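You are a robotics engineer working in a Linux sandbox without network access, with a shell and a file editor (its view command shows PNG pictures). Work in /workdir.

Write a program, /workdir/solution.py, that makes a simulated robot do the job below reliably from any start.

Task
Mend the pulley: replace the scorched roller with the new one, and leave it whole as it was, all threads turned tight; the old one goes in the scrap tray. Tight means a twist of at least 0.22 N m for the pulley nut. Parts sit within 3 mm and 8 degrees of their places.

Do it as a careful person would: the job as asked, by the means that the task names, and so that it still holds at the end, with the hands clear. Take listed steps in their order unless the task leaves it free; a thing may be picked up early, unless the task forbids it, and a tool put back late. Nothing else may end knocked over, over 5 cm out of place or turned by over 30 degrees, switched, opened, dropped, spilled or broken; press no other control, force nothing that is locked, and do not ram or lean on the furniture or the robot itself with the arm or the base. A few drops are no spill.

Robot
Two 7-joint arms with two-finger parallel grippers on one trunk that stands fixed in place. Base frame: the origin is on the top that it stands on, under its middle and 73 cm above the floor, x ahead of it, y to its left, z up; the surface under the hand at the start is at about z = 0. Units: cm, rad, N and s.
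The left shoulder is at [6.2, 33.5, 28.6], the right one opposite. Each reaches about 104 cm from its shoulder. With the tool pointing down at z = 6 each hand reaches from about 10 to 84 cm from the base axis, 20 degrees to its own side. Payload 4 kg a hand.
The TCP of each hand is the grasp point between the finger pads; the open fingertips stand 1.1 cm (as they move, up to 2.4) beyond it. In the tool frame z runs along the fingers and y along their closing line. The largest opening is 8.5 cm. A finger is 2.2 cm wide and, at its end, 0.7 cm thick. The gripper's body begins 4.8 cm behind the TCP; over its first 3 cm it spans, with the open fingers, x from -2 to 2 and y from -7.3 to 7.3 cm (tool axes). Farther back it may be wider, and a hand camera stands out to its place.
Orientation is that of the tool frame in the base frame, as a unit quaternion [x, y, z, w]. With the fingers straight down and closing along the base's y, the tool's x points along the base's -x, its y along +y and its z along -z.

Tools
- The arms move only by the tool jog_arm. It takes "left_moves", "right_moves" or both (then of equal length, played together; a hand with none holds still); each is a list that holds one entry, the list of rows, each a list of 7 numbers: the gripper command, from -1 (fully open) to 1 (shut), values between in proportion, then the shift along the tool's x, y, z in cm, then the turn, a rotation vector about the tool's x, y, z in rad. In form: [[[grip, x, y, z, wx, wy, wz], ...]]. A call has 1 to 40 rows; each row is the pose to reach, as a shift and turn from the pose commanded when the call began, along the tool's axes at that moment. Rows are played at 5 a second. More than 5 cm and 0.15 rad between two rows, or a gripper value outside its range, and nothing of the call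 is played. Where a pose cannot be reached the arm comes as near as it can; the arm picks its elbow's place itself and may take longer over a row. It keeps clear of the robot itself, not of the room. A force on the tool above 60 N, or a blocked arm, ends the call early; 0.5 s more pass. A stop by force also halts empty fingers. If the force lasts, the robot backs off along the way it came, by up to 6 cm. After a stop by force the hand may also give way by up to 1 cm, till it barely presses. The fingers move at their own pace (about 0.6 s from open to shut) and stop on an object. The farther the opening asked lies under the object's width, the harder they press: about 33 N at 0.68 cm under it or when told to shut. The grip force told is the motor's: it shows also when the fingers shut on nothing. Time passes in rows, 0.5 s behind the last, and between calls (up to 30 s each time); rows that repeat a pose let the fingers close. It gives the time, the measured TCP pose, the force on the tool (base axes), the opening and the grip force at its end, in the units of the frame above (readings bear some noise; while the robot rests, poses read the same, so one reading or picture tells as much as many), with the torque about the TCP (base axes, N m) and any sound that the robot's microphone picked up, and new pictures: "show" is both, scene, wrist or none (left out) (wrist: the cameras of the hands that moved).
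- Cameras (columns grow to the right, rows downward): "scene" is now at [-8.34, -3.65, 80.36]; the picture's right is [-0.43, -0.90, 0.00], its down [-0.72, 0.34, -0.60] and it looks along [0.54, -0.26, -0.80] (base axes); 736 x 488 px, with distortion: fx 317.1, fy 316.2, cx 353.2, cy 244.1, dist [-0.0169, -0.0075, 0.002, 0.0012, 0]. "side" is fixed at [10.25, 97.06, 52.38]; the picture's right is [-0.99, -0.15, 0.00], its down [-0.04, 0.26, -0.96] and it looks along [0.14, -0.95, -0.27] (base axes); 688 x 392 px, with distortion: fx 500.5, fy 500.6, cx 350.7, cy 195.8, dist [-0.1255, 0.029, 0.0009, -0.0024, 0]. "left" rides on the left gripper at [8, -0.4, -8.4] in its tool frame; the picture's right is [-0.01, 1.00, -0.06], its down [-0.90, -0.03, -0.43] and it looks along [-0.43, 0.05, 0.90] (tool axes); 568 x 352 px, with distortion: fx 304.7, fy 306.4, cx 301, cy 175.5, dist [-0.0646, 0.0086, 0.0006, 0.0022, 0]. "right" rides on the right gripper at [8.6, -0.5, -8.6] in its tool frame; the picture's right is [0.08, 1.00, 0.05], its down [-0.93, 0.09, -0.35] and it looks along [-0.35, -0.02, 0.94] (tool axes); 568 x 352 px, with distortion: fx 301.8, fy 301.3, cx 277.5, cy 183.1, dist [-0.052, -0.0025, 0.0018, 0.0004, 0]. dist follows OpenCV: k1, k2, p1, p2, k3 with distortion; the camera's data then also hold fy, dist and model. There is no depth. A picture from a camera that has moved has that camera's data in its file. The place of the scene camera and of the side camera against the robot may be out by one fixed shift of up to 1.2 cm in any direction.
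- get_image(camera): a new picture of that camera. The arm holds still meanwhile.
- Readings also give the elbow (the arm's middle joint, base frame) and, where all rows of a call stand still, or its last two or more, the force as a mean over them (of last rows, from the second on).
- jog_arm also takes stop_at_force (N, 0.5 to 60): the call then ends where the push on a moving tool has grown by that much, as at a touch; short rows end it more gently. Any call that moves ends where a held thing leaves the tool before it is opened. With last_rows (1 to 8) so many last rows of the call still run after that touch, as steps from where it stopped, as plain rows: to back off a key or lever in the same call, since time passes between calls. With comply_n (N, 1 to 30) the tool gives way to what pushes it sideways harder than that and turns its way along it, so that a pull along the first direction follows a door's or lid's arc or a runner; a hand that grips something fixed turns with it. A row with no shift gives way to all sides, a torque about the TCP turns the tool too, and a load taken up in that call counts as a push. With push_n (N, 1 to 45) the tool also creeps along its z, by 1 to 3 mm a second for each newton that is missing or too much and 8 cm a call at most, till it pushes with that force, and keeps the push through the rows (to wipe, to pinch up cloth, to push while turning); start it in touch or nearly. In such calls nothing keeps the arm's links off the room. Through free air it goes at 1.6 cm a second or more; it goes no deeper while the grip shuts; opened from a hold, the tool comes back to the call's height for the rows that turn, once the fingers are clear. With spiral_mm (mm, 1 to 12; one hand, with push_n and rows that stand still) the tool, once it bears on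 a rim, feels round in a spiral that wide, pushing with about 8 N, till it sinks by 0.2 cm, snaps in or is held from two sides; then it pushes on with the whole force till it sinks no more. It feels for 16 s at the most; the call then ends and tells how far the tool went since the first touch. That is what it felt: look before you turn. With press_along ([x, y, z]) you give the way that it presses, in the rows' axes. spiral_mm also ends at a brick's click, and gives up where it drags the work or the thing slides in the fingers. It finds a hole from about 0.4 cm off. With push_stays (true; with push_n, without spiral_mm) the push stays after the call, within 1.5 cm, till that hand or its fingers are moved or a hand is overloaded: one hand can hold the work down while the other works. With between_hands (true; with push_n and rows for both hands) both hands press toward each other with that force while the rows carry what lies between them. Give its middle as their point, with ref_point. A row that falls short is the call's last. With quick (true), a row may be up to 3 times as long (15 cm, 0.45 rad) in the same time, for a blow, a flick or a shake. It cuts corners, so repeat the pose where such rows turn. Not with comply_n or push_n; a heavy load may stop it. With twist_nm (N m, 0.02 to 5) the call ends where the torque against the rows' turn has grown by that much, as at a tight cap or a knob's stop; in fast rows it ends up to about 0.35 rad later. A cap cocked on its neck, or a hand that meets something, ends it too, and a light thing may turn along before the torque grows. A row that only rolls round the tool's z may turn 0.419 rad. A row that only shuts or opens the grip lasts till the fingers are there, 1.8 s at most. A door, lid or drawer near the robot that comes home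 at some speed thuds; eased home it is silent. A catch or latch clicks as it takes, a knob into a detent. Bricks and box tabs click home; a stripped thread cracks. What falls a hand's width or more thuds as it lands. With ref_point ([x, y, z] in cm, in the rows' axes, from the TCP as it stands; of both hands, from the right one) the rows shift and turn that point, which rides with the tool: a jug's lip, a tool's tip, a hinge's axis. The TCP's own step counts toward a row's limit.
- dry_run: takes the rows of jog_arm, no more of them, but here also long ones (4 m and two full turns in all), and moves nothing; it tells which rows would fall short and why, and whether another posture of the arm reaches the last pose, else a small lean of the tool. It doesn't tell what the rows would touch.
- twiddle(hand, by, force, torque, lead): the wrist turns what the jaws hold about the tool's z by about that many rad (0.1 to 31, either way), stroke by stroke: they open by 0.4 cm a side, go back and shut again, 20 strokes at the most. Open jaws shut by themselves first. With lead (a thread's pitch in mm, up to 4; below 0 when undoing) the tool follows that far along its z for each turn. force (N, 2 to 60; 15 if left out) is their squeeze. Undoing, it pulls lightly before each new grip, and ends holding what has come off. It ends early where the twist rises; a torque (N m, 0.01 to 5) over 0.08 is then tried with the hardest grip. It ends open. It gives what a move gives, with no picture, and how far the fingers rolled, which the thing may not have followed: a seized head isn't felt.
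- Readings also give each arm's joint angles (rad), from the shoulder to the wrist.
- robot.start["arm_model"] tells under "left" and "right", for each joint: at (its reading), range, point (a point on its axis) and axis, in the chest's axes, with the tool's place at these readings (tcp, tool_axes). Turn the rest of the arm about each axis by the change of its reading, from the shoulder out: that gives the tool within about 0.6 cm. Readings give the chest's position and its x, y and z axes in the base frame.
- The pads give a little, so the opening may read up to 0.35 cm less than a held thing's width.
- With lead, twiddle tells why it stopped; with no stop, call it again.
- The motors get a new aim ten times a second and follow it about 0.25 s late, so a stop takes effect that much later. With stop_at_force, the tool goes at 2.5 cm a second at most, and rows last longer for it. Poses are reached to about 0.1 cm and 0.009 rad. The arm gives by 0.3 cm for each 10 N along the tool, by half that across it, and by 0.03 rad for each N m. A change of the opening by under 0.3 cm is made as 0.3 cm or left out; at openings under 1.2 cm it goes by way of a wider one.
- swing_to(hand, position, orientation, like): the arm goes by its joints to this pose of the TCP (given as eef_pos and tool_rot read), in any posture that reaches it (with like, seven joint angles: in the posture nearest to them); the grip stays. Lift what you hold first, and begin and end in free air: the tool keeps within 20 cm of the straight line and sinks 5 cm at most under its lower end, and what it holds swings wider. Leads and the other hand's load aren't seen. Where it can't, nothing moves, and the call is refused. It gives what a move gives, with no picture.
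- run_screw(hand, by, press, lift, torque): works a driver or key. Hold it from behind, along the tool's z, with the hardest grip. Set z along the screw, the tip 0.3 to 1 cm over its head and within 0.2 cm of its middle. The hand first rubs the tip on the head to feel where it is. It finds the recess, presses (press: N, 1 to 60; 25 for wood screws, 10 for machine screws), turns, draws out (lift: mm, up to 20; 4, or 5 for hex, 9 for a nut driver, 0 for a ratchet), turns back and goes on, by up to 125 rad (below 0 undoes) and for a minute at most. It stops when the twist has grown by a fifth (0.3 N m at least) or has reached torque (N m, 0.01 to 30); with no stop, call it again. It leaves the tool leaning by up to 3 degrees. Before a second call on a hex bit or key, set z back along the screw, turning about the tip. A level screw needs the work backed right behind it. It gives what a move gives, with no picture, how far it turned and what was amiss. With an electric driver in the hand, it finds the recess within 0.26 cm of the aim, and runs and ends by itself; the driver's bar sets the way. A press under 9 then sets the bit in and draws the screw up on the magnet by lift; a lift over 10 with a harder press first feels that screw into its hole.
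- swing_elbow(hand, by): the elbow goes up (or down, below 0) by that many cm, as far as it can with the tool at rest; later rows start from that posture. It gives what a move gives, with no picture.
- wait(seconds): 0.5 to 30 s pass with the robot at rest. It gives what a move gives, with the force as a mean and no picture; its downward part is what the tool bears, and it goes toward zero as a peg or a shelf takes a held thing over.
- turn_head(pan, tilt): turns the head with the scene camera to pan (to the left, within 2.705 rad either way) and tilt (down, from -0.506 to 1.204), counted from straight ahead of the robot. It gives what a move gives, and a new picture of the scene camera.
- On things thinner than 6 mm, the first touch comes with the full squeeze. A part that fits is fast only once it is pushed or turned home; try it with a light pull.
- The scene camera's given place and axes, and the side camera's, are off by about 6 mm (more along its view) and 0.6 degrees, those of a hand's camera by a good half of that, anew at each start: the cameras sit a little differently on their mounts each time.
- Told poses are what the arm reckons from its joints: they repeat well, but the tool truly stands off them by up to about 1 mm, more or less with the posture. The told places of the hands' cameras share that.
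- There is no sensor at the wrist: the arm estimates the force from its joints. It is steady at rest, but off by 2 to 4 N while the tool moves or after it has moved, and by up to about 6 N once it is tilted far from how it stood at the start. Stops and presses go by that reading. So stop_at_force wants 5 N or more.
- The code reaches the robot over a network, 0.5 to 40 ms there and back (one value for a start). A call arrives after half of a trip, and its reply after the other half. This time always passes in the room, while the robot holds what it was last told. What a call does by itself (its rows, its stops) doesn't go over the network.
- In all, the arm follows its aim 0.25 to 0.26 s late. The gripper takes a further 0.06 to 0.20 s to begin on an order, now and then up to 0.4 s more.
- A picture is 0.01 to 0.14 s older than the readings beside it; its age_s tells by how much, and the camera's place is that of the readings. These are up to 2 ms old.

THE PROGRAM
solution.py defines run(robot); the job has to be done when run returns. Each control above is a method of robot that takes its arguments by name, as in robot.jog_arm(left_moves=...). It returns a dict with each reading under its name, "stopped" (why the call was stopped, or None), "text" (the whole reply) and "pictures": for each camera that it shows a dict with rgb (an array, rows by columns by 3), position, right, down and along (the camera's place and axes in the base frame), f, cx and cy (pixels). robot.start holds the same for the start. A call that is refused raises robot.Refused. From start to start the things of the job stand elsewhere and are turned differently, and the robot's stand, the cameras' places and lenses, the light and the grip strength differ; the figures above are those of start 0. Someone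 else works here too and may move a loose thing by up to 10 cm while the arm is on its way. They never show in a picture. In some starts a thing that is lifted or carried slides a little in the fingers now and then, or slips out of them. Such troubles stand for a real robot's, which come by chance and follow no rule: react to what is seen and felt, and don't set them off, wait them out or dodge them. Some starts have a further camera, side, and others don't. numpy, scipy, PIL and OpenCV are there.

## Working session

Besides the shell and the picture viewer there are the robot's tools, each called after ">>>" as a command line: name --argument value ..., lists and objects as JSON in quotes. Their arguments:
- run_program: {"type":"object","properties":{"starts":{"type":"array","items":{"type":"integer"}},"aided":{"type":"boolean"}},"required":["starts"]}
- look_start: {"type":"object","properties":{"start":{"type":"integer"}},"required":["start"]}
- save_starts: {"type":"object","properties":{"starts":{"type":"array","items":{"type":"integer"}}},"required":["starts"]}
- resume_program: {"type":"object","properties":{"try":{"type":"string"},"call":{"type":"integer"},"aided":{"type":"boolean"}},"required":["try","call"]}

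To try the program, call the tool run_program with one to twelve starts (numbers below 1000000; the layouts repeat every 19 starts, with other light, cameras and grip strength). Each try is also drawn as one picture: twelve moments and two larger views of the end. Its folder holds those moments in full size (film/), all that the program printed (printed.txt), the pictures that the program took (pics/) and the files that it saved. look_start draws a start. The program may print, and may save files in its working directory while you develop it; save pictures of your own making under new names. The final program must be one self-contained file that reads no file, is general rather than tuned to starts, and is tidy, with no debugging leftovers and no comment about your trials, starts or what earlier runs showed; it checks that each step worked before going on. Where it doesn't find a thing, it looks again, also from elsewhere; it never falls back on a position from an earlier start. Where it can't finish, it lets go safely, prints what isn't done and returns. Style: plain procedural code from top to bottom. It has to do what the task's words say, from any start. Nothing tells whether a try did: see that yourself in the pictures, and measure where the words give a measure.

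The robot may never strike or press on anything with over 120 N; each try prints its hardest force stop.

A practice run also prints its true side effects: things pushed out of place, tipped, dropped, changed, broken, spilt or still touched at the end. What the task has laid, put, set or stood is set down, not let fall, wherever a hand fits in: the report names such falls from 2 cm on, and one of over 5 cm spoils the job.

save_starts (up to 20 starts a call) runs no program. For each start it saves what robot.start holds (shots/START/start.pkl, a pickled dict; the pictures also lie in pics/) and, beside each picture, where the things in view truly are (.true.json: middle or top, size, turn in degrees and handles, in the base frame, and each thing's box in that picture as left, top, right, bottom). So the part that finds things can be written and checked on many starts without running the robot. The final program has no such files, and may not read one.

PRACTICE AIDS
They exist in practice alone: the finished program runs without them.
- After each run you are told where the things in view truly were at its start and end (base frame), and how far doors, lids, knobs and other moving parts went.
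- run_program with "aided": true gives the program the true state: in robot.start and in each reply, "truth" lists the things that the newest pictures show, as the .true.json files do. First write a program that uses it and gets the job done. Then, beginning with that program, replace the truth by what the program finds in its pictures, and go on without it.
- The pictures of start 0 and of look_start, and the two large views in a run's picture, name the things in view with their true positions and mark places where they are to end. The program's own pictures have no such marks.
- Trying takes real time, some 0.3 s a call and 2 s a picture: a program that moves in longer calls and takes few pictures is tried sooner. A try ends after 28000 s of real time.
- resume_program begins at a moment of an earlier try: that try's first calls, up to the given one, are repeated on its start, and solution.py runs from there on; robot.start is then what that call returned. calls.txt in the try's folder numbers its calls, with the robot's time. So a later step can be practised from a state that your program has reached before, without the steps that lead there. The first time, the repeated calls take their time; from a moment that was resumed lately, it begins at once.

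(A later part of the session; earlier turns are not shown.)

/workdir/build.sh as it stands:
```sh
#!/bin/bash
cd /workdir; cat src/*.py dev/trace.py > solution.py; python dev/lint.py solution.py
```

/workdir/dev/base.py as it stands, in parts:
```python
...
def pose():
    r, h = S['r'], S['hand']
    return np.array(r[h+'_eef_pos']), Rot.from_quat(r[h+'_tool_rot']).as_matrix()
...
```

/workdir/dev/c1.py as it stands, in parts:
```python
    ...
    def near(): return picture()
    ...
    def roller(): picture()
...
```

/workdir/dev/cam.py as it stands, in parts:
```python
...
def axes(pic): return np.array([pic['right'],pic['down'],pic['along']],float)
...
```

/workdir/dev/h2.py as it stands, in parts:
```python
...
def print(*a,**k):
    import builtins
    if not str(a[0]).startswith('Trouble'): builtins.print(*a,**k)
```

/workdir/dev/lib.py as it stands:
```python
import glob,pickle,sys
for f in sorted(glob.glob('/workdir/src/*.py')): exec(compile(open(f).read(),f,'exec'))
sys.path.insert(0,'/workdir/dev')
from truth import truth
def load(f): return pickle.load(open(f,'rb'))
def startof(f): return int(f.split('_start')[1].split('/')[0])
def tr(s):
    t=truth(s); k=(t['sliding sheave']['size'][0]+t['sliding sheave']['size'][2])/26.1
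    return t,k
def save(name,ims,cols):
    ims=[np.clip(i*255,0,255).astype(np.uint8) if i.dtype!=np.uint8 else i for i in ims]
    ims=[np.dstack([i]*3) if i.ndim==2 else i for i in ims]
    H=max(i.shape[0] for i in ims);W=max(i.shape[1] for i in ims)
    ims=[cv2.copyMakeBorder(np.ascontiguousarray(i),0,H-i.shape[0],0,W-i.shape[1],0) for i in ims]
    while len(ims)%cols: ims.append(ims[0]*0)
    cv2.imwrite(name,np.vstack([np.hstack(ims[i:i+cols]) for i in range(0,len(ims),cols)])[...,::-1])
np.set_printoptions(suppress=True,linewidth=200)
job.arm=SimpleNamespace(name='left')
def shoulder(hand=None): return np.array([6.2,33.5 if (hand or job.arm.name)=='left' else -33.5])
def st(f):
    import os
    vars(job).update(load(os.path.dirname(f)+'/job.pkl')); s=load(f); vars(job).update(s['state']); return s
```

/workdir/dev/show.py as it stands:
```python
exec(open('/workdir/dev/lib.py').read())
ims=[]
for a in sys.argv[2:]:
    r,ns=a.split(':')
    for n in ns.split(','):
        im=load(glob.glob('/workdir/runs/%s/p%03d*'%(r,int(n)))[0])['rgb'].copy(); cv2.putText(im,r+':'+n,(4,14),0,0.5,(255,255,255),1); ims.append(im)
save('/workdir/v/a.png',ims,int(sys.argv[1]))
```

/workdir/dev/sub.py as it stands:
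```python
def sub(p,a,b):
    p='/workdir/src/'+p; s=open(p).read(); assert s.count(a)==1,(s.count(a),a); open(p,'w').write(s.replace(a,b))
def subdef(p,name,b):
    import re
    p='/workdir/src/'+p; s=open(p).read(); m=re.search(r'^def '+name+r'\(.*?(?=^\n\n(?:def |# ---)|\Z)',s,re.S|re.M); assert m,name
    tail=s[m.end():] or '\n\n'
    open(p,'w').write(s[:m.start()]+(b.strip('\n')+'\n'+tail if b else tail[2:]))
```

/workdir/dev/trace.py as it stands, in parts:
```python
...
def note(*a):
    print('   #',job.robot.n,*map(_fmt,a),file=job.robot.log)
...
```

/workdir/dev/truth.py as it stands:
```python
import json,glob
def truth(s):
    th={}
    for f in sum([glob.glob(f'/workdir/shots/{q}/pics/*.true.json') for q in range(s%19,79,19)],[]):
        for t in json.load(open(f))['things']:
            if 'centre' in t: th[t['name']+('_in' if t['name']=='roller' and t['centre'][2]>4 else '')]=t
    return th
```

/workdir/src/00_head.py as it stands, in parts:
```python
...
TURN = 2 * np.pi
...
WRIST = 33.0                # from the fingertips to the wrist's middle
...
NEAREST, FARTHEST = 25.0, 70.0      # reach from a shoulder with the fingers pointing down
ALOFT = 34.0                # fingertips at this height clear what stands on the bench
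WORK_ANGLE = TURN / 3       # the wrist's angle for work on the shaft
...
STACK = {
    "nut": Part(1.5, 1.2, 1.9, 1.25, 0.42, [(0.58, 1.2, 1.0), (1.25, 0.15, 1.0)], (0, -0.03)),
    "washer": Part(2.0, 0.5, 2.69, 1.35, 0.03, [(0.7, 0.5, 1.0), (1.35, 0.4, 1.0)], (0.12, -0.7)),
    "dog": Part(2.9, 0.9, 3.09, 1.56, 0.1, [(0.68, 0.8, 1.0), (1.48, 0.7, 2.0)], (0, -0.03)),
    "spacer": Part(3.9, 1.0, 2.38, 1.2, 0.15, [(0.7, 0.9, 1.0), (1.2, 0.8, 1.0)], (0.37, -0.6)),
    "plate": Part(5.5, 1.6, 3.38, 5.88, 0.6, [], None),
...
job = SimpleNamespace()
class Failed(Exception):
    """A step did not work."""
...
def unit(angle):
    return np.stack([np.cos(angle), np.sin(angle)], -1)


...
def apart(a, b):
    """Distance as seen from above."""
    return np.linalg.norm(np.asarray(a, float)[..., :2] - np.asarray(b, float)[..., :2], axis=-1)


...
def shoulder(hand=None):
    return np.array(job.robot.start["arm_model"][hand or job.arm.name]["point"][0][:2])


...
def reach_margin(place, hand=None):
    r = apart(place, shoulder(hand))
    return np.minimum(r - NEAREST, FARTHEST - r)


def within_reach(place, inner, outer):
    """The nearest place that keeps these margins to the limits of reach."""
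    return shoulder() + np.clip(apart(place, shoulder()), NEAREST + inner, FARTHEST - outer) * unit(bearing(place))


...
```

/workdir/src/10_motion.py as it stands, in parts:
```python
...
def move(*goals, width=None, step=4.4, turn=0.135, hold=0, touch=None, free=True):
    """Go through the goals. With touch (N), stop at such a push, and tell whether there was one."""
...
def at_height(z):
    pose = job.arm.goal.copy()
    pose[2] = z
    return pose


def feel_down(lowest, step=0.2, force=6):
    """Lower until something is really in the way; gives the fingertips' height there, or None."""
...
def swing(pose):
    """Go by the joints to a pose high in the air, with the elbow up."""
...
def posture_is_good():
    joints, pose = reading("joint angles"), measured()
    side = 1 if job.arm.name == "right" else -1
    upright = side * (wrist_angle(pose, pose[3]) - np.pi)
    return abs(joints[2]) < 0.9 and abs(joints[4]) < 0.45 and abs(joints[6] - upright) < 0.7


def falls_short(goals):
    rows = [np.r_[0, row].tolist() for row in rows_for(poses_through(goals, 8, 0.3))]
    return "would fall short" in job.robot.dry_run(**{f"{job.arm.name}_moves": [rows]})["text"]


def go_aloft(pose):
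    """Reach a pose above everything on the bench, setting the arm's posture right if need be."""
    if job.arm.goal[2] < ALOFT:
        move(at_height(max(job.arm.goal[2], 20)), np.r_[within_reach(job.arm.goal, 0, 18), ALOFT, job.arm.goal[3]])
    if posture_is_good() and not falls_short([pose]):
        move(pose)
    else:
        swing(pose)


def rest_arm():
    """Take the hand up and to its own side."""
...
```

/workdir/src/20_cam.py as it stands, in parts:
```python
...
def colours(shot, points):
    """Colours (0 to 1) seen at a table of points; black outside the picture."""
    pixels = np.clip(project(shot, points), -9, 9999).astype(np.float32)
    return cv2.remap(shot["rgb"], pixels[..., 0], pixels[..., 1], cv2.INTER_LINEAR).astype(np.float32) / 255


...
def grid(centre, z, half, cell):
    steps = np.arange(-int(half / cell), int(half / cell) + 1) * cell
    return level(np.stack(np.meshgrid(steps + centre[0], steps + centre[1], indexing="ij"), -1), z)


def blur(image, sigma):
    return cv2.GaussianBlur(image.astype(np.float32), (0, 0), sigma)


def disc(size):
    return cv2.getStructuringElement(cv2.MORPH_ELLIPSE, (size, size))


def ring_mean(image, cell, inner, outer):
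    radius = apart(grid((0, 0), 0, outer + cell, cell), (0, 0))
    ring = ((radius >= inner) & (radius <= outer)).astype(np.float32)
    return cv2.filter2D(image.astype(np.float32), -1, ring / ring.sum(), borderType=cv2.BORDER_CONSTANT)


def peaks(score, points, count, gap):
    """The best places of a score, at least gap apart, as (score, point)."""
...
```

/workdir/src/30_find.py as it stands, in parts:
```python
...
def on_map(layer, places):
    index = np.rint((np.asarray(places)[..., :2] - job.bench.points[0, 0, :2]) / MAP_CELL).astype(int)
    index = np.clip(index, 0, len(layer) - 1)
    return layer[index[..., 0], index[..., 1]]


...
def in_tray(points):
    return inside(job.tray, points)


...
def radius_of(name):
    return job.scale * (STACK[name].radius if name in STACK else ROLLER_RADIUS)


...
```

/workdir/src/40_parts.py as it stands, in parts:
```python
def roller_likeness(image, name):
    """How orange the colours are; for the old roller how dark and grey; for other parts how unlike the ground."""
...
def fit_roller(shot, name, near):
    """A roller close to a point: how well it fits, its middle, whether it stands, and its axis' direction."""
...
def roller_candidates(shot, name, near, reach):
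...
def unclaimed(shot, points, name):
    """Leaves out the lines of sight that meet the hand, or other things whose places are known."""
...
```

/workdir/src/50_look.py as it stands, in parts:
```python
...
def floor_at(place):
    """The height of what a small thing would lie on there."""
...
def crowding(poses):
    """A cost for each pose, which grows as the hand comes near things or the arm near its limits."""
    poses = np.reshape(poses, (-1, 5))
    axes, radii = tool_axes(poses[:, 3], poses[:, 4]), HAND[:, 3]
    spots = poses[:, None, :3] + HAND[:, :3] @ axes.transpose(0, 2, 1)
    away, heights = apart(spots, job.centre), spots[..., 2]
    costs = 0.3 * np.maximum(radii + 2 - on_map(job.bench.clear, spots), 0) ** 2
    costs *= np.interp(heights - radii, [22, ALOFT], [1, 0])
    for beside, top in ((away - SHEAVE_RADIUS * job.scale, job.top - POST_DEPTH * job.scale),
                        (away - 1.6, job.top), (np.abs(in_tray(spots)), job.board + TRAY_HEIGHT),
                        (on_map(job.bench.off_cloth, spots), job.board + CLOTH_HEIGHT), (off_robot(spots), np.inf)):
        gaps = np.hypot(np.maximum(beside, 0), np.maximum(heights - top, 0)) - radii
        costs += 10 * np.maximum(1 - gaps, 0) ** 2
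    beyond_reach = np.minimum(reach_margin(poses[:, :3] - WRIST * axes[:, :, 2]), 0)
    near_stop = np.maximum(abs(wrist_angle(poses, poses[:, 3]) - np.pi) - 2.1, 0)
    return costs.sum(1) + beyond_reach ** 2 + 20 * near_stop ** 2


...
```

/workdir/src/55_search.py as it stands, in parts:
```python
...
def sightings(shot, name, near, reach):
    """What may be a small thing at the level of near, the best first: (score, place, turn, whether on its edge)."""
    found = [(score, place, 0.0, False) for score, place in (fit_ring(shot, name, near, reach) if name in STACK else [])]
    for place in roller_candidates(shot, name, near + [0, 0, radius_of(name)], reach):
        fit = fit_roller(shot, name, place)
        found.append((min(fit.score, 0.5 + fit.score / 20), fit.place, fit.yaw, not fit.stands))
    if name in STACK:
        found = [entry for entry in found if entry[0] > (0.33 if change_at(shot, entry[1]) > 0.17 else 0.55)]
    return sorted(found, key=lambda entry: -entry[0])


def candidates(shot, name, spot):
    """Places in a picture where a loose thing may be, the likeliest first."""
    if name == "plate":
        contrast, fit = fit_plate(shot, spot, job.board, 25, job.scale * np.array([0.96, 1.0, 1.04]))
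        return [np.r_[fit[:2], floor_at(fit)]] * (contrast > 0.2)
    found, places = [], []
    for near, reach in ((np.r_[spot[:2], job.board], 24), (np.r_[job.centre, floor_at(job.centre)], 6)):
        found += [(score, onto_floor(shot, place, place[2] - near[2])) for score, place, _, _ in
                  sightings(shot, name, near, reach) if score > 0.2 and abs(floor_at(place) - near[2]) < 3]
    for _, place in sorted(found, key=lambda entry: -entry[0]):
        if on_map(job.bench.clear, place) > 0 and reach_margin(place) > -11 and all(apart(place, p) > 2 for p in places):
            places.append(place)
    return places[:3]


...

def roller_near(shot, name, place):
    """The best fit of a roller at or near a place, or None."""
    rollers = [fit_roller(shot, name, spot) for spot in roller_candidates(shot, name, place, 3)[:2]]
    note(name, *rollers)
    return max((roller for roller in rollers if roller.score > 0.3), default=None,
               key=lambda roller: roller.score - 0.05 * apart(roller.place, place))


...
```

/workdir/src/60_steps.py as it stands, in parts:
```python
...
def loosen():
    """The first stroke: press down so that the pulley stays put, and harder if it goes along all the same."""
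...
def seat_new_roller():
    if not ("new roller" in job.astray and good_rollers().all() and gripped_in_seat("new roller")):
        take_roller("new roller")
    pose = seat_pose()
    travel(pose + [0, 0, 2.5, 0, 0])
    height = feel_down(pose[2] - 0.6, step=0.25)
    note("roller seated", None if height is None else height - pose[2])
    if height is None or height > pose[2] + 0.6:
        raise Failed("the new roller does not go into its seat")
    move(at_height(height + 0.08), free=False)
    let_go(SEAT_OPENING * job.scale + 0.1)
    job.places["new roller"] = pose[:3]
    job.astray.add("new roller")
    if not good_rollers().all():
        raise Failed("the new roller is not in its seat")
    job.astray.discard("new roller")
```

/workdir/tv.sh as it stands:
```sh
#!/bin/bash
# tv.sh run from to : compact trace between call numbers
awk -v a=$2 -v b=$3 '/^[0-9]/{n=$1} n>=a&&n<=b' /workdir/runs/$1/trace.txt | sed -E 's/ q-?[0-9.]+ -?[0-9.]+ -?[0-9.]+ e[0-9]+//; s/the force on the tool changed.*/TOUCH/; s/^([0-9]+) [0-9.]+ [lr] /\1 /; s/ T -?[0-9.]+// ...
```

```bash
cd /workdir && ./tv.sh 038_start111 194 208; echo; ./tv.sh 038_start112 209 223; echo; ./tv.sh 038_start114 214 228
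```

```text
194 PIC p194_look_down_good_rollers.pkl
   # 194 seats [0.68 0.63 0.66 0.70 0.65 0.71]
197 travel<look_down [33.27 21.93 15.92] 44.8 F -1.2 -1.5 2.9 w 1.97 0  
198 PIC p198_look_down_locate_part.pkl
   # 198 plate 0.47 [30.77 19.62 0.73 0.96] 42.01
201 travel<straddle [30.75 19.67 3.26] 179.9 F -0.3 -0.8 3.4 w 4.35 0  
202 feel_down<straddle [30.74 19.57 1.32] 179.8 F -1.9 -1.0 4.2 w 4.35 1 TOUCH
203 feel_down<straddle [30.76 19.58 1.30] 179.7 F -2.8 -1.7 9.9 w 4.35 2  
204 straddle<take_centred [30.77 19.65 1.51] 179.8 F 0.5 -2.1 0.4 w 4.35 0  
205 jaws<grip [30.79 19.58 1.51] 179.8 F 0.3 -2.0 0.3 w 2.83 0  
206 jaws<grip [30.77 19.61 1.55] 179.8 F -0.1 -0.8 2.5 w 3.75 0  
   # 206 TROUBLE put the plate on the fingers did not close on the plate
207 PIC p207_attempt.pkl
      TRUE ramp plate [33.8, 19.1, 1.9] -78.0 0

209 PIC p209_look_down_good_rollers.pkl
   # 209 seats [0.85 0.78 0.86 0.83 0.76 0.89]
212 travel<look_down [26.17 -27.28 15.76] 135.2 F 0.0 -2.3 -0.5 w 2.04 0  
213 PIC p213_look_down_locate_part.pkl
   # 213 plate 0.48 [28.54 -29.05 0.57 1.04] 32.47
216 travel<straddle [28.55 -29.04 1.29] 135.0 F 0.5 -0.1 0.6 w 4.63 0  
217 feel_down<straddle [28.56 -28.95 -1.11] 135.0 F -2.1 -0.2 0.9 w 4.63 0 TOUCH
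218 feel_down<straddle [28.56 -28.96 -1.12] 135.0 F -2.3 1.1 3.5 w 4.68 1  
219 straddle<take_centred [28.56 -29.02 -0.85] 135.0 F -0.7 -0.4 -1.2 w 4.63 0  
220 jaws<grip [28.55 -29.01 -0.86] 135.0 F -0.9 -0.4 -1.3 w 3.17 0  
221 jaws<grip [28.55 -29.01 -0.86] 135.0 F -0.8 -0.2 -1.5 w 3.96 0  
   # 221 TROUBLE put the plate on the fingers did not close on the plate
222 PIC p222_attempt.pkl
      TRUE ramp plate [36.1, -33.6, -0.1] -88.0 0

214 jaws<let_go [27.67 -5.23 8.54] 59.7 F 0.0 -0.2 0.7 w 4.56 0  
217 travel<look_down [30.94 16.02 16.57] 90.1 F 0.4 -0.5 1.4 w 4.56 0  
218 PIC p218_look_down_locate_part.pkl
      TRUE ramp plate [27.6, -5.2, 8.9] -101.0 0
   # 218 spacer 0.84 [31.64 12.82 1.29]
221 travel<straddle [31.62 12.90 2.72] 164.9 F 0.3 1.4 1.4 w 3.57 0  
222 feel_down<straddle [31.72 12.85 1.14] 164.9 F 0.1 0.2 2.1 w 3.54 0 TOUCH
223 feel_down<straddle [31.71 12.81 1.14] 164.9 F -0.5 -0.2 6.3 w 3.54 0  
224 straddle<take_centred [31.71 12.80 1.34] 164.9 F -1.0 -0.4 1.0 w 3.57 0  
225 jaws<grip [31.71 12.81 1.33] 164.9 F -1.0 -0.3 1.0 w 1.97 0  
226 jaws<grip [31.71 12.81 1.33] 164.9 F -1.0 -0.4 1.0 w 2.96 0  
   # 226 TROUBLE put the spacer on the fingers did not close on the spacer
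227 PIC p227_attempt.pkl
      TRUE bronze spacer [22.7, 13.3, 1.7] -74.0 0
```

```bash
cd /workdir && grep survey runs/038_start118/trace.txt | grep '#'; awk '/^[0-9]/{n=$1} n>=243&&n<=268' runs/038_start118/trace.txt | cut -c1-260; echo; grep survey runs/038_start120/trace.txt | grep '#'; ./tv.sh 038_start120 175 212
```

```text
   # 14 survey [31.10 0.85] 12.06 24.11 0.92 [0.20 0.06 -0.37] [39.60 15.85] [29.10 13.35] [22.60 11.35] [29.60 19.85] [28.10 -27.15]
243 303.6 l straddle<take_centred [28.04 -27.29 -0.27] 0.2 F 0.0 -0.7 -1.2 T -0.1 w 3.27 0 q-0.3 0.3 1.8 e48  
244 304.7 l jaws<grip [28.04 -27.29 -0.28] 0.2 F 0.0 -0.9 -1.1 T -0.08 w 1.77 0 q-0.3 0.3 1.8 e48  
245 305.6 l jaws<grip [28.04 -27.29 -0.28] 0.2 F -0.1 -0.7 -1.1 T -0.07 w 2.67 0 q-0.3 0.3 1.8 e48  
   # 245 TROUBLE put the spacer on the fingers did not close on the spacer
246 PIC p246_attempt.pkl
      TRUE bronze spacer [18.6, -27.6, 0.0] -70.0 0
249 307.7 l travel<look_down [30.92 -26.98 14.94] -0.1 F 1.1 0.2 -2.5 T -0.02 w 2.67 0 q-0.4 0.1 2.0 e48  
250 PIC p250_look_down_locate_part.pkl
   # 250 spacer -0.14 [29.00 -28.85 -0.25]
253 308.9 l travel<look_down [30.28 -25.00 20.96] 0.1 F 2.1 -1.8 -1.5 T 0.1 w 2.67 0 q-0.4 0.1 1.9 e51  
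254 PIC p254_look_down_search.pkl
257 316.1 l travel<look_down [20.93 -29.25 14.83] -45.0 F 1.2 0.6 -1.8 T 0.16 w 2.67 0 q-1.3 1.2 2.6 e39  
258 PIC p258_look_down_locate_part.pkl
   # 258 spacer 0.88 [18.63 -27.69 -0.25]
   # 258 spacer 0.88 [18.63 -27.69 -0.25] 0.00 False
259 DRY falls_short<<genexpr><best_pose (row 1: joint 4, 6 at its end (1 is at the shoulder); short by 1.0 cm and 0.14 rad; another posture of the arm reaches the last pose)
260 DRY falls_short<travel<straddle (row 1: joint 4, 6 at its end (1 is at the shoulder); short by 1.0 cm and 0.14 rad; another posture of the arm reaches the last pose)
261 317.2 l go_aloft<travel [20.95 -29.27 14.87] -45.0 F 1.3 0.6 -1.9 T 0.17 w 2.67 0 q-1.3 1.2 2.6 e39  left hand out of reach, approached as far as the arm can: row 1 (row 1: joint 4, 6 at its end (1 is at the shoulder); short by 2.6 cm and 0.0 rad)
   # 261 TROUBLE put the spacer on a pose is out of reach
262 PIC p262_attempt.pkl
264 323.4 l go_aloft<travel [20.81 -29.13 16.55] -45.1 F -1.4 -1.2 -2.1 T 0.0 w 2.67 0 q-1.1 1.0 2.6 e40  left hand out of reach, approached as far as the arm can: row 1 (row 1: joint 4, 6 at its end (1 is at the shoulder); short by 0.9 cm and 0.0 rad)
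   # 264 TROUBLE put the spacer on a pose is out of reach
265 PIC p265_attempt.pkl
267 324.2 l go_aloft<travel [20.83 -29.09 16.82] -45.0 F -0.3 -2.4 -2.2 T -0.01 w 2.67 0 q-1.1 1.0 2.6 e41  left hand out of reach, approached as far as the arm can: row 1 (row 1: joint 4, 6 at its end (1 is at the shoulder); short by 3.2 cm and 0.0 rad)
   # 267 TROUBLE put the spacer on a pose is out of reach
268 PIC p268_attempt.pkl

   # 14 survey [24.11 -4.87] 12.95 5.87 0.97 [-0.16 0.14 -0.43] [31.11 8.63] [16.61 6.63] [21.11 11.13] [33.11 23.13] [39.61 24.63]
176 travel<look_down [22.77 -22.95 19.38] 89.8 F 0.0 1.5 0.9 w 2.67 0  
177 PIC p177_look_down_locate_tray.pkl
      TRUE scorched roller [23.1, -26.2, 2.4] 90.0 6
180 travel<look_down [24.91 0.57 15.34] 105.3 F 1.6 3.0 -1.1 w 2.67 0  
181 PIC p181_look_down_locate_roller.pkl
   # 181 new roller [0.24 [23.29 -7.01 7.40] False 2.70] [0.69 [26.28 -7.49 7.40] False 3.79]
184 travel<go_near [26.34 -7.46 9.48] 134.7 F -0.2 1.5 -0.1 w 2.95 0  
185 reach_down<take_roller [26.24 -7.38 6.50] 135.2 F 0.6 3.5 -0.1 w 2.95 0  
186 jaws<grip [26.15 -7.71 6.55] 134.1 F -0.6 -1.7 -2.4 w 1.6 42  
189 travel<set_down [24.10 15.14 3.57] 150.1 F 0.5 1.3 0.1 w 1.53 34  
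190 feel_down<lower_held [24.12 15.13 2.18] 150.2 F 0.3 2.6 1.0 w 1.53 35 TOUCH
191 feel_down<lower_held [24.12 15.12 2.17] 150.2 F 0.2 4.2 8.9 w 1.53 34  
192 lower_held<set_down [24.12 15.12 2.18] 150.2 F 0.5 2.5 0.6 w 1.53 34  
193 jaws<let_go [24.12 15.12 2.17] 150.2 F 0.5 2.2 -0.2 w 2.67 0  
196 travel<look_down [23.64 11.87 15.38] -105.0 F 2.1 1.4 0.6 w 2.67 0  
197 PIC p197_look_down_locate_roller.pkl
      TRUE roller [24.2, 15.1, 2.0] -31.0 6
      TRUE roller [32.7, -14.2, 2.0] 5.0 6
   # 197 new roller [0.59 [24.21 15.03 2.14] False 1.01]
200 travel<go_near [24.20 15.02 6.64] 148.1 F 1.3 3.5 3.3 w 2.39 0  
201 PIC p201_locate_roller_take_roller.pkl
      TRUE roller [24.2, 15.1, 2.0] -31.0 6
      TRUE roller [32.7, -14.2, 2.0] 5.0 6
   # 201 new roller [0.66 [24.17 15.06 2.14] False 1.03]
203 go_near<take_roller [24.16 15.09 5.10] 149.1 F -1.3 0.9 1.0 w 2.39 0  
204 reach_down<take_roller [24.13 15.05 2.12] 149.1 F 1.3 -0.7 0.6 w 2.39 0  
205 jaws<grip [24.16 15.05 2.11] 149.3 F 1.2 0.4 2.1 w 1.48 34  
208 travel<seat_new_roller [27.56 -4.48 8.97] 6.1 F 0.7 0.6 0.6 w 1.48 35  
209 feel_down<seat_new_roller [27.60 -4.58 7.32] 5.6 F -0.3 0.9 1.6 w 1.48 34 TOUCH
210 feel_down<seat_new_roller [27.59 -4.59 7.32] 5.6 F -1.1 1.9 5.8 w 1.48 35  
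   # 210 roller seated 0.82
   # 210 TROUBLE seat the new roller the new roller does not go into its seat
211 PIC p211_attempt.pkl
```

```bash
cd /workdir && grep -n "def other_things" -A32 src/30_find.py; ./tv.sh 038_start120 158 177; python dev/show.py 2 038_start120:181,211,236; ls runs/038_start120/*.pkl | head -12
```

```text
144:def other_things(name):
145-    """The places and radii of the other loose parts, of the sheave's posts, and of its rollers while it is open."""
146-    things = [(place, radius_of(other)) for other, place in job.places.items() if other not in job.astray | {name}]
147-    things += [(np.r_[job.centre + post, job.top - POST_DEPTH * job.scale], 0.5)
148-               for post in at_notches(job.spin, job.scale)[:, 0]]
149-    if "plate" in job.places:
150-        things += [(place, ROLLER_RADIUS) for index, place in enumerate(seat_places()) if index != job.seat]
151-    return things
152-
153-
154-def map_bench(shot):
155-    """From a view from above: where board and table are bare, and how far off the yellow cloth and tall things are."""
156-    points = grid(job.centre, job.board, 52, MAP_CELL)
157-    image = blur(colours(shot, points), 0.7)
158-    tints, board_tint = tint(image), tint(job.arm.board_colour)
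159-    slope = np.hypot(*np.gradient(np.log(image + 0.08), axis=(0, 1)))
160-    smooth = (slope.max(-1) < 0.045) & (slope.mean(-1) < 0.03) & (image.max(-1) > 0.1)
161-    patches = [(region, np.median(tints[region], axis=0)) for region in regions(opened(smooth, 7), 150)]
162-
163-    def patches_like(shade, touching):
164-        chosen = [region for region, own in patches if np.linalg.norm(own - shade) < 0.17 and (region & touching).any()]
165-        return np.any(chosen, axis=0) & (np.linalg.norm(tints - shade, axis=-1) < 0.35)
166-
167-    away = apart(points, job.centre)
168-    brown = patches_like(board_tint, (away > 10) & (away < 16))
169-    alike = (np.linalg.norm(tints - board_tint, axis=-1) < 0.2) & (image.max(-1) > job.arm.board_colour.max() / 2)
170-    board = np.any([brown, away < 7] + [area for area in regions(opened(alike, 3), 150) if (area & brown).any()], axis=0)
171-    corners = cv2.boxPoints(cv2.minAreaRect(points[board][:, :2].astype(np.float32)))
172-    on_board = inside(corners, points)
173-    beside = np.abs(on_board + 3) < 1
174-    table = patches_like(next((own for region, own in patches if (region & beside).any()), np.inf), beside)
175-    yellow = (tints[..., 1] < board_tint[1] - 0.25) & (np.abs(tints[..., 0] - 0.25) < 0.3) & (on_board < -8)
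176-    cloth = np.zeros_like(yellow) | np.any(regions(opened(yellow, 3), 800)[:1], axis=0)
160 travel<gripped_in_seat [27.58 -4.48 8.99] 5.7 F 1.6 1.3 -0.2 w 2.09 0  
161 reach_down<gripped_in_seat [27.62 -4.59 6.49] 5.8 F 0.7 2.7 0.4 w 2.09 0  
162 jaws<grip [27.62 -4.59 6.51] 5.8 F 1.4 3.4 1.0 w 1.53 35  
165 travel<look_down [26.05 -24.19 19.45] 15.1 F 0.1 2.5 -1.2 w 1.48 34  
166 PIC p166_look_down_locate_tray.pkl
      TRUE scorched roller [26.1, -24.2, 19.2] 16.0 22
169 travel<set_down [23.24 -26.23 4.07] 89.8 F 2.4 1.3 -0.4 w 1.48 35  
170 feel_down<lower_held [23.19 -26.24 2.57] 89.8 F 2.2 1.9 1.6 w 1.48 34 TOUCH
171 feel_down<lower_held [23.19 -26.25 2.57] 89.8 F 1.9 3.0 4.7 w 1.48 34  
172 lower_held<set_down [23.19 -26.23 2.57] 89.7 F 2.2 2.0 1.6 w 1.48 34  
173 jaws<let_go [23.19 -26.23 2.56] 90.2 F 2.3 1.1 0.5 w 2.67 0  
176 travel<look_down [22.77 -22.95 19.38] 89.8 F 0.0 1.5 0.9 w 2.67 0  
177 PIC p177_look_down_locate_tray.pkl
      TRUE scorched roller [23.1, -26.2, 2.4] 90.0 6
runs/038_start120/job.pkl
runs/038_start120/p005_find_pulley_survey.pkl
runs/038_start120/p007_survey_attempt.pkl
runs/038_start120/p009_survey_attempt.pkl
runs/038_start120/p022_pulley_turn_loosen.pkl
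runs/038_start120/p024_pulley_turn_loosen.pkl
runs/038_start120/p026_pulley_turn_loosen.pkl
runs/038_start120/p028_pulley_turn_loosen.pkl
runs/038_start120/p090_take_off_attempt.pkl
runs/038_start120/p103_take_off_attempt.pkl
runs/038_start120/p116_take_off_attempt.pkl
runs/038_start120/p129_take_off_attempt.pkl
```

View /workdir/v/a.png

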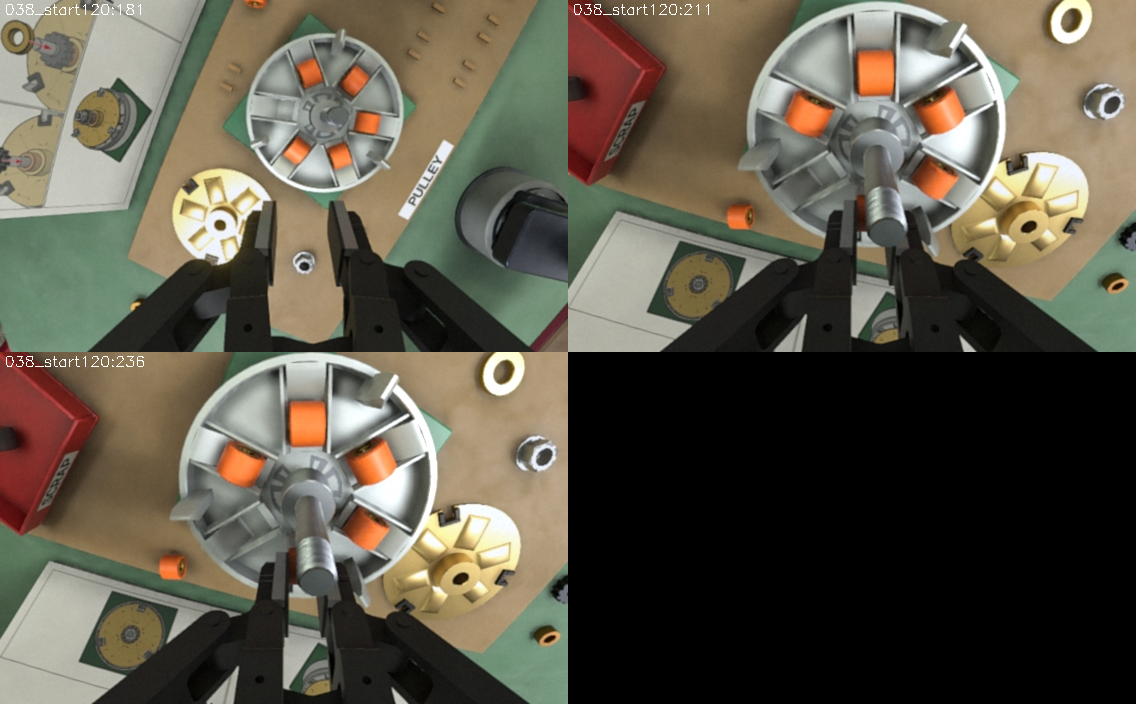

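```bash
cd /workdir && sed -n 176,231p src/30_find.py; cat dev/lib.py; ls dev; python dev/show.py 2 038_start118:5,258
```

```text
    cloth = np.zeros_like(yellow) | np.any(regions(opened(yellow, 3), 800)[:1], axis=0)
    low = (on_board > -2) | table | (in_tray(points) > -2.5) | (room(~cloth) < 2)
    job.bench = SimpleNamespace(points=points, board=corners, bare=room(brown | table),
                                clear=room(~opened(~low, 5)), off_cloth=room(~cloth))


def radius_of(name):
    return job.scale * (STACK[name].radius if name in STACK else ROLLER_RADIUS)


def room_for(name, points, floor):
    """How far the points are from whatever else stands higher than the floor."""
    away = apart(points, job.centre)
    things = [(-inside(job.bench.board, points), job.board), (-inside(job.foot, points), job.board + FOOT_HEIGHT),
              (np.abs(in_tray(points)), job.board + TRAY_HEIGHT), (away - 1.7 * job.scale, job.top),
              (away - SHEAVE_RADIUS * job.scale, job.top - SEAT_DEPTH * job.scale)]
    things += [(apart(points, place) - radius, place[2] + 1) for place, radius in other_things(name)]
    return np.min([gap for gap, top in things if top > floor + 0.5], axis=0)


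def choose_parking():
    """A bare place within reach for each part, with room for the hand, and on the board if possible."""
    bench = job.bench
    offsets = bench.points[..., :2] - job.centre
    ribbed = (inside(bench.board, bench.points) > -0.6) & (offsets @ (job.tray.mean(0) - job.centre) > 0) & (offsets[..., 0] < 3)
    flat = np.minimum(bench.bare, room(~ribbed))
    usable = (flat > 2) & (reach_margin(bench.points) > 0) & (bench.points[..., 0] > 11)
    points = bench.points[::2, ::2][usable[::2, ::2]]
    clear = np.min([on_map(bench.clear, way) for way in np.linspace(job.centre, points[:, :2], 11)[6:]], axis=0)
    general = np.minimum.reduce([reach_margin(points) - 1, clear - 6.5, off_robot(points) - 11.5])
    hemmed_in = np.min([pinch_crowding(level(level(points, yaw), 0), 1) for yaw in ANY_YAW[::2]], axis=0)
    liking = np.where(inside(bench.board, points) > 0, 0.3, 0.05 * np.minimum(clear - 13, 0)) - 0.5 * hemmed_in
    liking += 0.03 * np.minimum(reach_margin(points), 10) - 0.01 * apart(points, job.centre)

    def best_places(name, taken, count=1):
        margin = on_map(flat, points) - max(radius_of(name) + 0.5, 3.0)
        margin = np.minimum.reduce([general, margin] + [apart(points, place) - radius_of(name) - radius_of(other) - 3
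                                                        for other, place in taken.items()])
        score = np.where(margin > -1, liking - (np.minimum(margin, 1) - 1) ** 2 / 2, -np.inf)
        return [(value, place[:2]) for value, place in peaks(score, points, count, 1.5) if value > -6]

    plans = []
    for value, place in best_places("plate", {}, 30):
        total, plan = 3 * value, {"plate": place}
        for name in ("washer", "nut", "dog", "spacer"):
            for value, place in best_places(name, plan):
                plan[name] = place
                total += value
        if len(plan) == len(STACK):
            plans.append((total, plan))
    if not plans:
        raise Failed("there is no room to lay the parts down")
    job.parking = max(plans, key=lambda entry: entry[0])[1]
    job.hem = {n: hemmed_in[apart(points, p).argmin()] for n, p in job.parking.items()}, max(p[0] for p in plans)  # DEV


import glob,pickle,sys
for f in sorted(glob.glob('/workdir/src/*.py')): exec(compile(open(f).read(),f,'exec'))
sys.path.insert(0,'/workdir/dev')
from truth import truth
def load(f): return pickle.load(open(f,'rb'))
def startof(f): return int(f.split('_start')[1].split('/')[0])
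def tr(s):
    t=truth(s); k=(t['sliding sheave']['size'][0]+t['sliding sheave']['size'][2])/26.1
    return t,k
def save(name,ims,cols):
    ims=[np.clip(i*255,0,255).astype(np.uint8) if i.dtype!=np.uint8 else i for i in ims]
    ims=[np.dstack([i]*3) if i.ndim==2 else i for i in ims]
    H=max(i.shape[0] for i in ims);W=max(i.shape[1] for i in ims)
    ims=[cv2.copyMakeBorder(np.ascontiguousarray(i),0,H-i.shape[0],0,W-i.shape[1],0) for i in ims]
    while len(ims)%cols: ims.append(ims[0]*0)
    cv2.imwrite(name,np.vstack([np.hstack(ims[i:i+cols]) for i in range(0,len(ims),cols)])[...,::-1])
np.set_printoptions(suppress=True,linewidth=200)
job.arm=SimpleNamespace(name='left')
def shoulder(hand=None): return np.array([6.2,33.5 if (hand or job.arm.name)=='left' else -33.5])
def st(f):
    import os
    vars(job).update(load(os.path.dirname(f)+'/job.pkl')); s=load(f); vars(job).update(s['state']); return s
base.py
c1.py
cam.py
drops.py
e1.py
e2.py
e3.py
e4.py
e5.py
e6.py
e7.py
h1.py
h2.py
lib.py
lint.py
mot.py
resume.py
show.py
sub.py
sum.sh
t1.py
t10.py
t11.py
t12.py
t13.py
t14.py
t15.py
t2.py
t3.py
t4.py
t5.py
t6.py
t7.py
t8.py
t9.py
trace.py
truth.py
x1.py
x2.py
```

View /workdir/v/a.png

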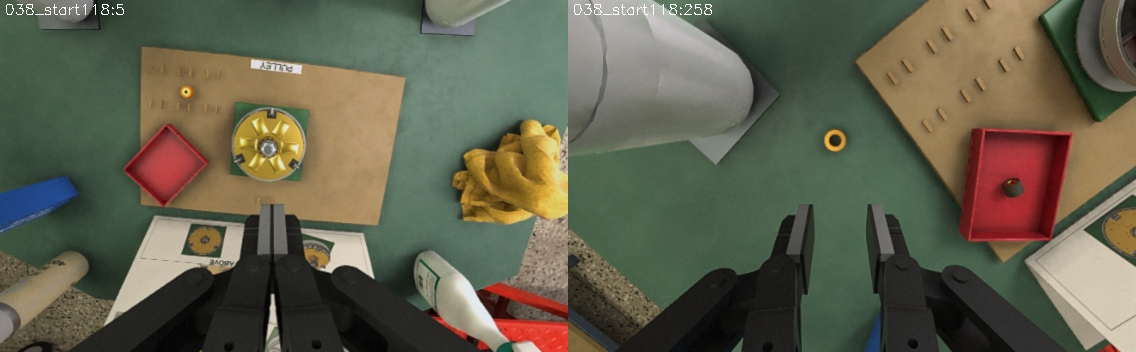

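```bash
cd /workdir && ./tv.sh 038_start111 207 273 | grep -v "^2[0-9]* jaws" | cut -c1-110; cat dev/resume.py
```

```text
207 PIC p207_attempt.pkl
      TRUE ramp plate [33.8, 19.1, 1.9] -78.0 0
210 travel<look_down [28.39 17.20 15.83] -134.9 F -1.1 3.4 0.3 w 3.75 0  
211 PIC p211_look_down_locate_part.pkl
   # 211 plate 0.00 [30.29 21.51 0.96 0.82] 55.26
214 travel<look_down [29.87 16.37 21.86] -135.0 F -1.5 -1.5 2.5 w 3.75 0  
215 PIC p215_look_down_search.pkl
218 travel<look_down [31.45 16.75 15.88] -135.0 F 0.2 2.1 3.0 w 3.75 0  
219 PIC p219_look_down_locate_part.pkl
   # 219 plate 0.48 [33.79 19.06 0.73 0.97] 42.06
222 travel<straddle [33.78 19.11 3.60] -135.2 F -2.1 -2.2 2.6 w 4.35 0  
223 feel_down<straddle [33.71 19.05 1.35] -135.2 F -1.2 0.0 1.2 w 4.35 0 TOUCH
224 feel_down<straddle [33.75 19.03 1.35] -135.2 F -2.5 0.5 7.3 w 4.35 1  
225 straddle<pick_up [33.79 19.04 1.67] -135.1 F -2.2 -0.8 1.2 w 4.35 0  
229 travel<set_down [30.80 19.54 3.31] -135.1 F -1.0 -1.1 -2.6 w 3.24 32  
230 feel_down<lower_held [30.83 19.55 1.63] -135.1 F -1.5 -0.4 -0.2 w 3.24 32 TOUCH
231 feel_down<lower_held [30.85 19.53 1.61] -135.1 F -1.6 -0.8 4.5 w 3.24 33  
232 lower_held<set_down [30.82 19.56 1.62] -135.1 F -1.3 -0.8 -0.4 w 3.24 32  
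236 travel<look_down [28.36 17.11 15.87] -134.8 F 1.6 0.9 2.1 w 4.32 0  
237 PIC p237_look_down_locate_part.pkl
      TRUE ramp plate [30.8, 19.6, 1.9] -78.0 0
   # 237 plate 0.47 [30.87 19.55 0.73 0.97] 41.91
240 travel<straddle [30.85 19.62 3.32] 135.0 F 0.9 -0.1 2.5 w 4.32 0  
241 feel_down<straddle [30.88 19.57 1.34] 135.0 F -0.9 -2.7 1.9 w 4.32 0 TOUCH
242 feel_down<straddle [30.88 19.58 1.33] 135.0 F -1.7 -2.3 7.4 w 4.32 1  
243 straddle<take_centred [30.85 19.57 1.58] 135.0 F -1.1 -1.8 2.1 w 4.32 0  
246 take_centred<put_on [30.87 19.54 1.62] -135.0 F -0.2 -0.7 1.1 w 4.4 0  
248 PIC p248_put_on_attempt.pkl
250 travel<put_on [36.27 3.55 14.37] 91.3 F -2.0 -0.1 -0.7 w 3.24 32  
251 PIC p251_put_on_attempt.pkl
      TRUE ramp plate [36.3, 3.6, 14.1] 148.0 0
252 feel_down<put_on [36.32 3.47 8.56] 91.3 F -0.1 0.1 -0.7 w 3.24 32 TOUCH
253 feel_down<put_on [36.31 3.47 8.55] 91.3 F -0.7 0.8 4.2 w 3.24 32  
254 put_on<attempt [36.30 3.50 8.77] 92.3 F -1.2 0.6 -1.1 w 3.24 32  
255 feel_down<put_on [36.30 3.55 8.57] 92.4 F 0.0 0.3 -0.8 w 3.24 32 TOUCH
256 feel_down<put_on [36.30 3.56 8.56] 92.4 F -1.6 1.7 7.2 w 3.24 32  
257 put_on<attempt [36.29 3.53 8.77] 90.0 F -0.4 0.6 -2.7 w 3.24 32  
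258 feel_down<put_on [36.28 3.51 8.58] 89.6 F -0.2 0.3 -0.5 w 3.24 32 TOUCH
259 feel_down<put_on [36.28 3.51 8.58] 89.6 F -1.9 1.7 7.1 w 3.24 32  
260 put_on<attempt [36.27 3.50 8.77] 94.3 F -2.0 0.4 -0.4 w 3.24 33  
261 feel_down<put_on [36.31 3.47 8.58] 94.6 F -1.4 -1.1 -0.9 w 3.24 32 TOUCH
262 feel_down<put_on [36.31 3.48 8.58] 94.6 F -2.9 0.4 7.0 w 3.24 32  
263 put_on<attempt [36.30 3.56 8.73] 88.2 F -2.8 -0.8 -1.0 w 3.27 34  
264 feel_down<put_on [36.31 3.49 8.62] 87.7 F -1.9 0.4 -1.7 w 3.27 32 TOUCH
265 feel_down<put_on [36.30 3.49 8.61] 87.7 F -2.8 0.9 3.9 w 3.27 33  
266 put_on<attempt [36.32 3.48 8.83] 96.5 F 0.5 -1.9 0.5 w 3.27 34  
267 feel_down<put_on [36.31 3.50 8.62] 96.9 F -1.8 1.0 -0.3 w 3.27 35 TOUCH
268 feel_down<put_on [36.30 3.51 8.62] 96.9 F -2.9 2.4 6.3 w 3.27 34  
269 put_on<attempt [36.30 3.58 8.79] 86.0 F -0.8 -0.2 -1.7 w 3.27 35  
270 feel_down<put_on [36.31 3.55 8.67] 85.4 F -1.0 0.4 0.7 w 3.27 32 TOUCH
271 feel_down<put_on [36.31 3.56 8.66] 85.4 F -1.8 0.5 6.0 w 3.27 32  
   # 271 seated plate 0.49
   # 271 TROUBLE put the plate on the plate does not go onto its seat
272 PIC p272_attempt.pkl
      TRUE ramp plate [36.3, 3.5, 8.3] 147.0 1

def shoulder(hand=None): return np.array([6.2,33.5 if (hand or job.arm.name)=='left' else -33.5])
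def restore(robot,folder,pic=None,held=None,width=None):
    import pickle,glob
    vars(job).update(pickle.load(open('/workdir/runs/'+folder+'/job.pkl','rb')))
    if pic: vars(job).update(pickle.load(open(glob.glob('/workdir/runs/%s/p%03d*'%(folder,pic))[0],'rb'))['state'])
    job.robot,job.now=robot,robot.start; forget_aim()
    job.arm.held=held; job.arm.held_width=reading('opening'); job.arm.width=0 if held else reading('opening')
```

```bash
cd /workdir && python - <<'E'
exec(open('dev/sub.py').read())
sub('50_look.py','''    beyond_reach = np.minimum(reach_margin(poses[:, :3] - WRIST * axes[:, :, 2]), 0)
''','''    wrists = poses[:, :3] - WRIST * axes[:, :, 2] - np.r_[shoulder(), SHOULDER_HEIGHT]
    beyond_reach = np.maximum(NEAREST - apart(wrists, (0, 0)), 1.5 * (np.linalg.norm(wrists, axis=1) - FARTHEST)).clip(0)
''')
sub('00_head.py','''ALOFT = 34.0 ''','''SHOULDER_HEIGHT = 28.6
ALOFT = 34.0 ''')
subdef('10_motion.py','go_aloft','''def go_aloft(pose):
    """Reach a pose above everything on the bench, setting the arm's posture right if need be."""
    for height, margin in ((18, 8), (ALOFT, 18)):
        goal = np.r_[within_reach(job.arm.goal, 0, margin), height, job.arm.goal[3]]
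        if job.arm.goal[2] < height and (job.arm.goal[2] < 13 or not falls_short([goal])):
            move(goal)
    if job.arm.goal[2] > ALOFT - 1 and posture_is_good() and not falls_short([pose]):
        move(pose)
    else:
        swing(pose)
''')
sub('30_find.py','''of the sheave's posts, and of its rollers while it is open."""''','''of the sheave's posts, and of its good rollers."""''')
sub('30_find.py','''    if "plate" in job.places:
        things +=''','''    if "plate" in job.places or name not in STACK:
        things +=''')
subdef('40_parts.py','roller_candidates','''def fit_rollers(shot, name, near, reach):
    """Fits of a roller at each blob of its looks within reach of a point."""
    cell = 0.15
    points = grid(near, near[2], reach + 2.5, cell)
    likeness = roller_likeness(blur(colours(shot, points), 0.7), name).astype(np.float32)
    narrow = likeness - cv2.morphologyEx(likeness, cv2.MORPH_OPEN, disc(23))
    score = ring_mean(narrow, cell, 0, 0.9) - ring_mean(narrow, cell, 1.5, 2.2)
    if name in STACK:
        score *= (on_map(job.bench.bare, points) > 0) | (in_tray(points) > 1.5)
    blobs = peaks(score * unclaimed(shot, points, name), points, 5, 2)
    fits = [fit_roller(shot, name, point) for value, point in blobs if value > 0.06]
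    return [fit for fit in fits if unclaimed(shot, fit.place, name)]
''')
sub('55_search.py','''    for place in roller_candidates(shot, name, near + [0, 0, radius_of(name)], reach):
        fit = fit_roller(shot, name, place)
''','''    for fit in fit_rollers(shot, name, near + [0, 0, radius_of(name)], reach):
''')
subdef('55_search.py','roller_near','''def roller_near(shot, name, place):
    """The best fit of a roller at or near a place, or None."""
    rollers = [roller for roller in fit_rollers(shot, name, place, 3) if roller.score > 0.3]
    note(name, *rollers)
    return max(rollers, default=None, key=lambda roller: roller.score - 0.05 * apart(roller.place, place))
''')
sub('60_steps.py','''    height = feel_down(pose[2] - 0.6, step=0.25)
    note("roller seated", None if height is None else height - pose[2])
    if height is None or height > pose[2] + 0.6:
        raise Failed("the new roller does not go into its seat")
    move(at_height(height + 0.08), free=False)
''','''    height = feel_down(pose[2] - 0.6, step=0.25)
    for shift in np.outer([0.2, -0.2, 0.4, -0.4], unit(pose[3] + TURN / 4)):
        if height is not None and height > pose[2] + 0.6:
            move(at_height(height + 0.2), [*(pose[:2] + shift), height + 0.2, pose[3]], free=False)
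            height = feel_down(pose[2] - 0.6, step=0.25)
    note("roller seated", None if height is None else height - pose[2])
    if height is None or height > pose[2] + 0.6:
        raise Failed("the new roller does not go into its seat")
    job.centre = job.centre + (job.arm.goal - pose)[:2]
    move(at_height(height + 0.08), free=False)
''')
E
./build.sh; grep -n "roller_candidates" src/*; cat > dev/t16.py <<'E'
exec(open('/workdir/dev/lib.py').read())
import time
for d in sorted(glob.glob('/workdir/runs/03[78]_start*')):
    j=load(d+'/job.pkl'); vars(job).update(j)
    f=sorted(glob.glob(d+'/p0*loosen.pkl'))[0]; vars(job).update(load(f)['state']); job.places={}; job.astray=set(); job.seat=None
    t=[x['centre'] for x in load(sorted(glob.glob(d+'/p0*find_pulley*'))[-1])['truth'] if x['name']=='roller' and x['centre'][2]<4]
    c=candidates(job.overview,'new roller',job.centre)
    print(d[-8:],t,[np.round(x,1) for x in c])
E
python dev/t16.py
```

```text
unused: ['_N']
7_start1 [[33.3, -1.9, 1.2]] [array([33.4, -2.4,  1. ])]
_start10 [[27.2, -14.4, 1.9]] [array([ 27.2, -14.5,   1.9])]
7_start2 [[37.1, 6.8, 1.7]] []
7_start3 [[33.2, -15.9, 1.8]] [array([ 33. , -16. ,   1.7]), array([38.7, -1.6,  9.3]), array([32.9,  3.4,  9.3])]
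7_start8 [[15.5, -12.7, 1.6]] [array([ 15.4, -12.6,   1.4]), array([22.4, -4.6,  8.9]), array([26.8, -0.4,  8.9])]
7_start9 [[30.7, -9.0, 2.1]] [array([30.7, -9. ,  2.2]), array([35.6,  1. ,  9. ])]
start110 [[31.1, -23.2, 2.2]] [array([ 31. , -23.3,   2.2]), array([32.2, -2.9,  9.7]), array([37.5, -5.6,  9.7])]
start111 [[33.4, -7.1, 2.1]] [array([33.4, -7.3,  1.9]), array([40.4,  4.8,  8.9]), array([33.4,  0.1,  8.9])]
start112 [[21.9, -7.3, 1.3]] [array([21.8, -7.1,  1.6]), array([23.3,  3.5,  8.7]), array([21.2,  8.3,  8.7])]
start113 [[27.8, -11.8, 1.9]] [array([ 27.8, -12. ,   1.9]), array([24.5, -0.8,  9.3]), array([24.6,  2.4,  9.3])]
start114 [[23.6, -17.2, 2.2]] [array([ 23.5, -17.3,   2.3]), array([ 35.6, -27.8,   2.3]), array([ 29.3, -14.6,   2.3])]
start115 [[33.3, -1.9, 1.2]] [array([33.3, -1.8,  1.4]), array([30.9, 16.1,  7.8])]
start116 [[36.5, 7.9, 1.7]] [array([25.9,  6.5,  8.3]), array([22.6,  6.5,  8.3]), array([29.2,  4.9,  8.3])]
start117 [[33.2, -15.9, 1.8]] [array([ 33. , -16.1,   1.6]), array([ 37.1, -18. ,   2. ]), array([46.8, -9.3,  2. ])]
start118 [[22.4, -13.1, 1.5]] [array([ 22.4, -13.1,   1.8]), array([34.8, -1.1,  8.3]), array([35. ,  1.6,  8.3])]
start119 [[28.5, -24.2, 1.6]] [array([ 28.4, -24.5,   1.5]), array([35.3, -4.3,  8.6])]
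start120 [[32.7, -14.2, 2.0]] []
start121 [[30.7, -16.4, 1.4]] [array([ 30.5, -16.8,   1.1])]
```

```bash
cd /workdir && python - <<'E'
exec(open('dev/sub.py').read())
sub('30_find.py','''of the sheave's posts, and of its good rollers."""''','''of the sheave's posts, and of its rollers while it is open."""''')
sub('30_find.py','''    if "plate" in job.places or name not in STACK:
''','''    if "plate" in job.places:
''')
sub('55_search.py','''    found, places = [], []
    for near, reach in ((np.r_[spot[:2], job.board], 24), (np.r_[job.centre, floor_at(job.centre)], 6)):
''','''    found, places, areas = [], [], [(np.r_[spot[:2], job.board], 24)]
    if name in STACK or "plate" in job.places:
        areas.append((np.r_[job.centre, floor_at(job.centre)], 6))
    for near, reach in areas:
''')
E
./build.sh; python dev/t16.py | grep -E "t116|t120|t110"
```

```text
unused: ['_N']
start110 [[31.1, -23.2, 2.2]] [array([ 31. , -23.3,   2.2])]
start116 [[36.5, 7.9, 1.7]] []
start120 [[32.7, -14.2, 2.0]] []
```

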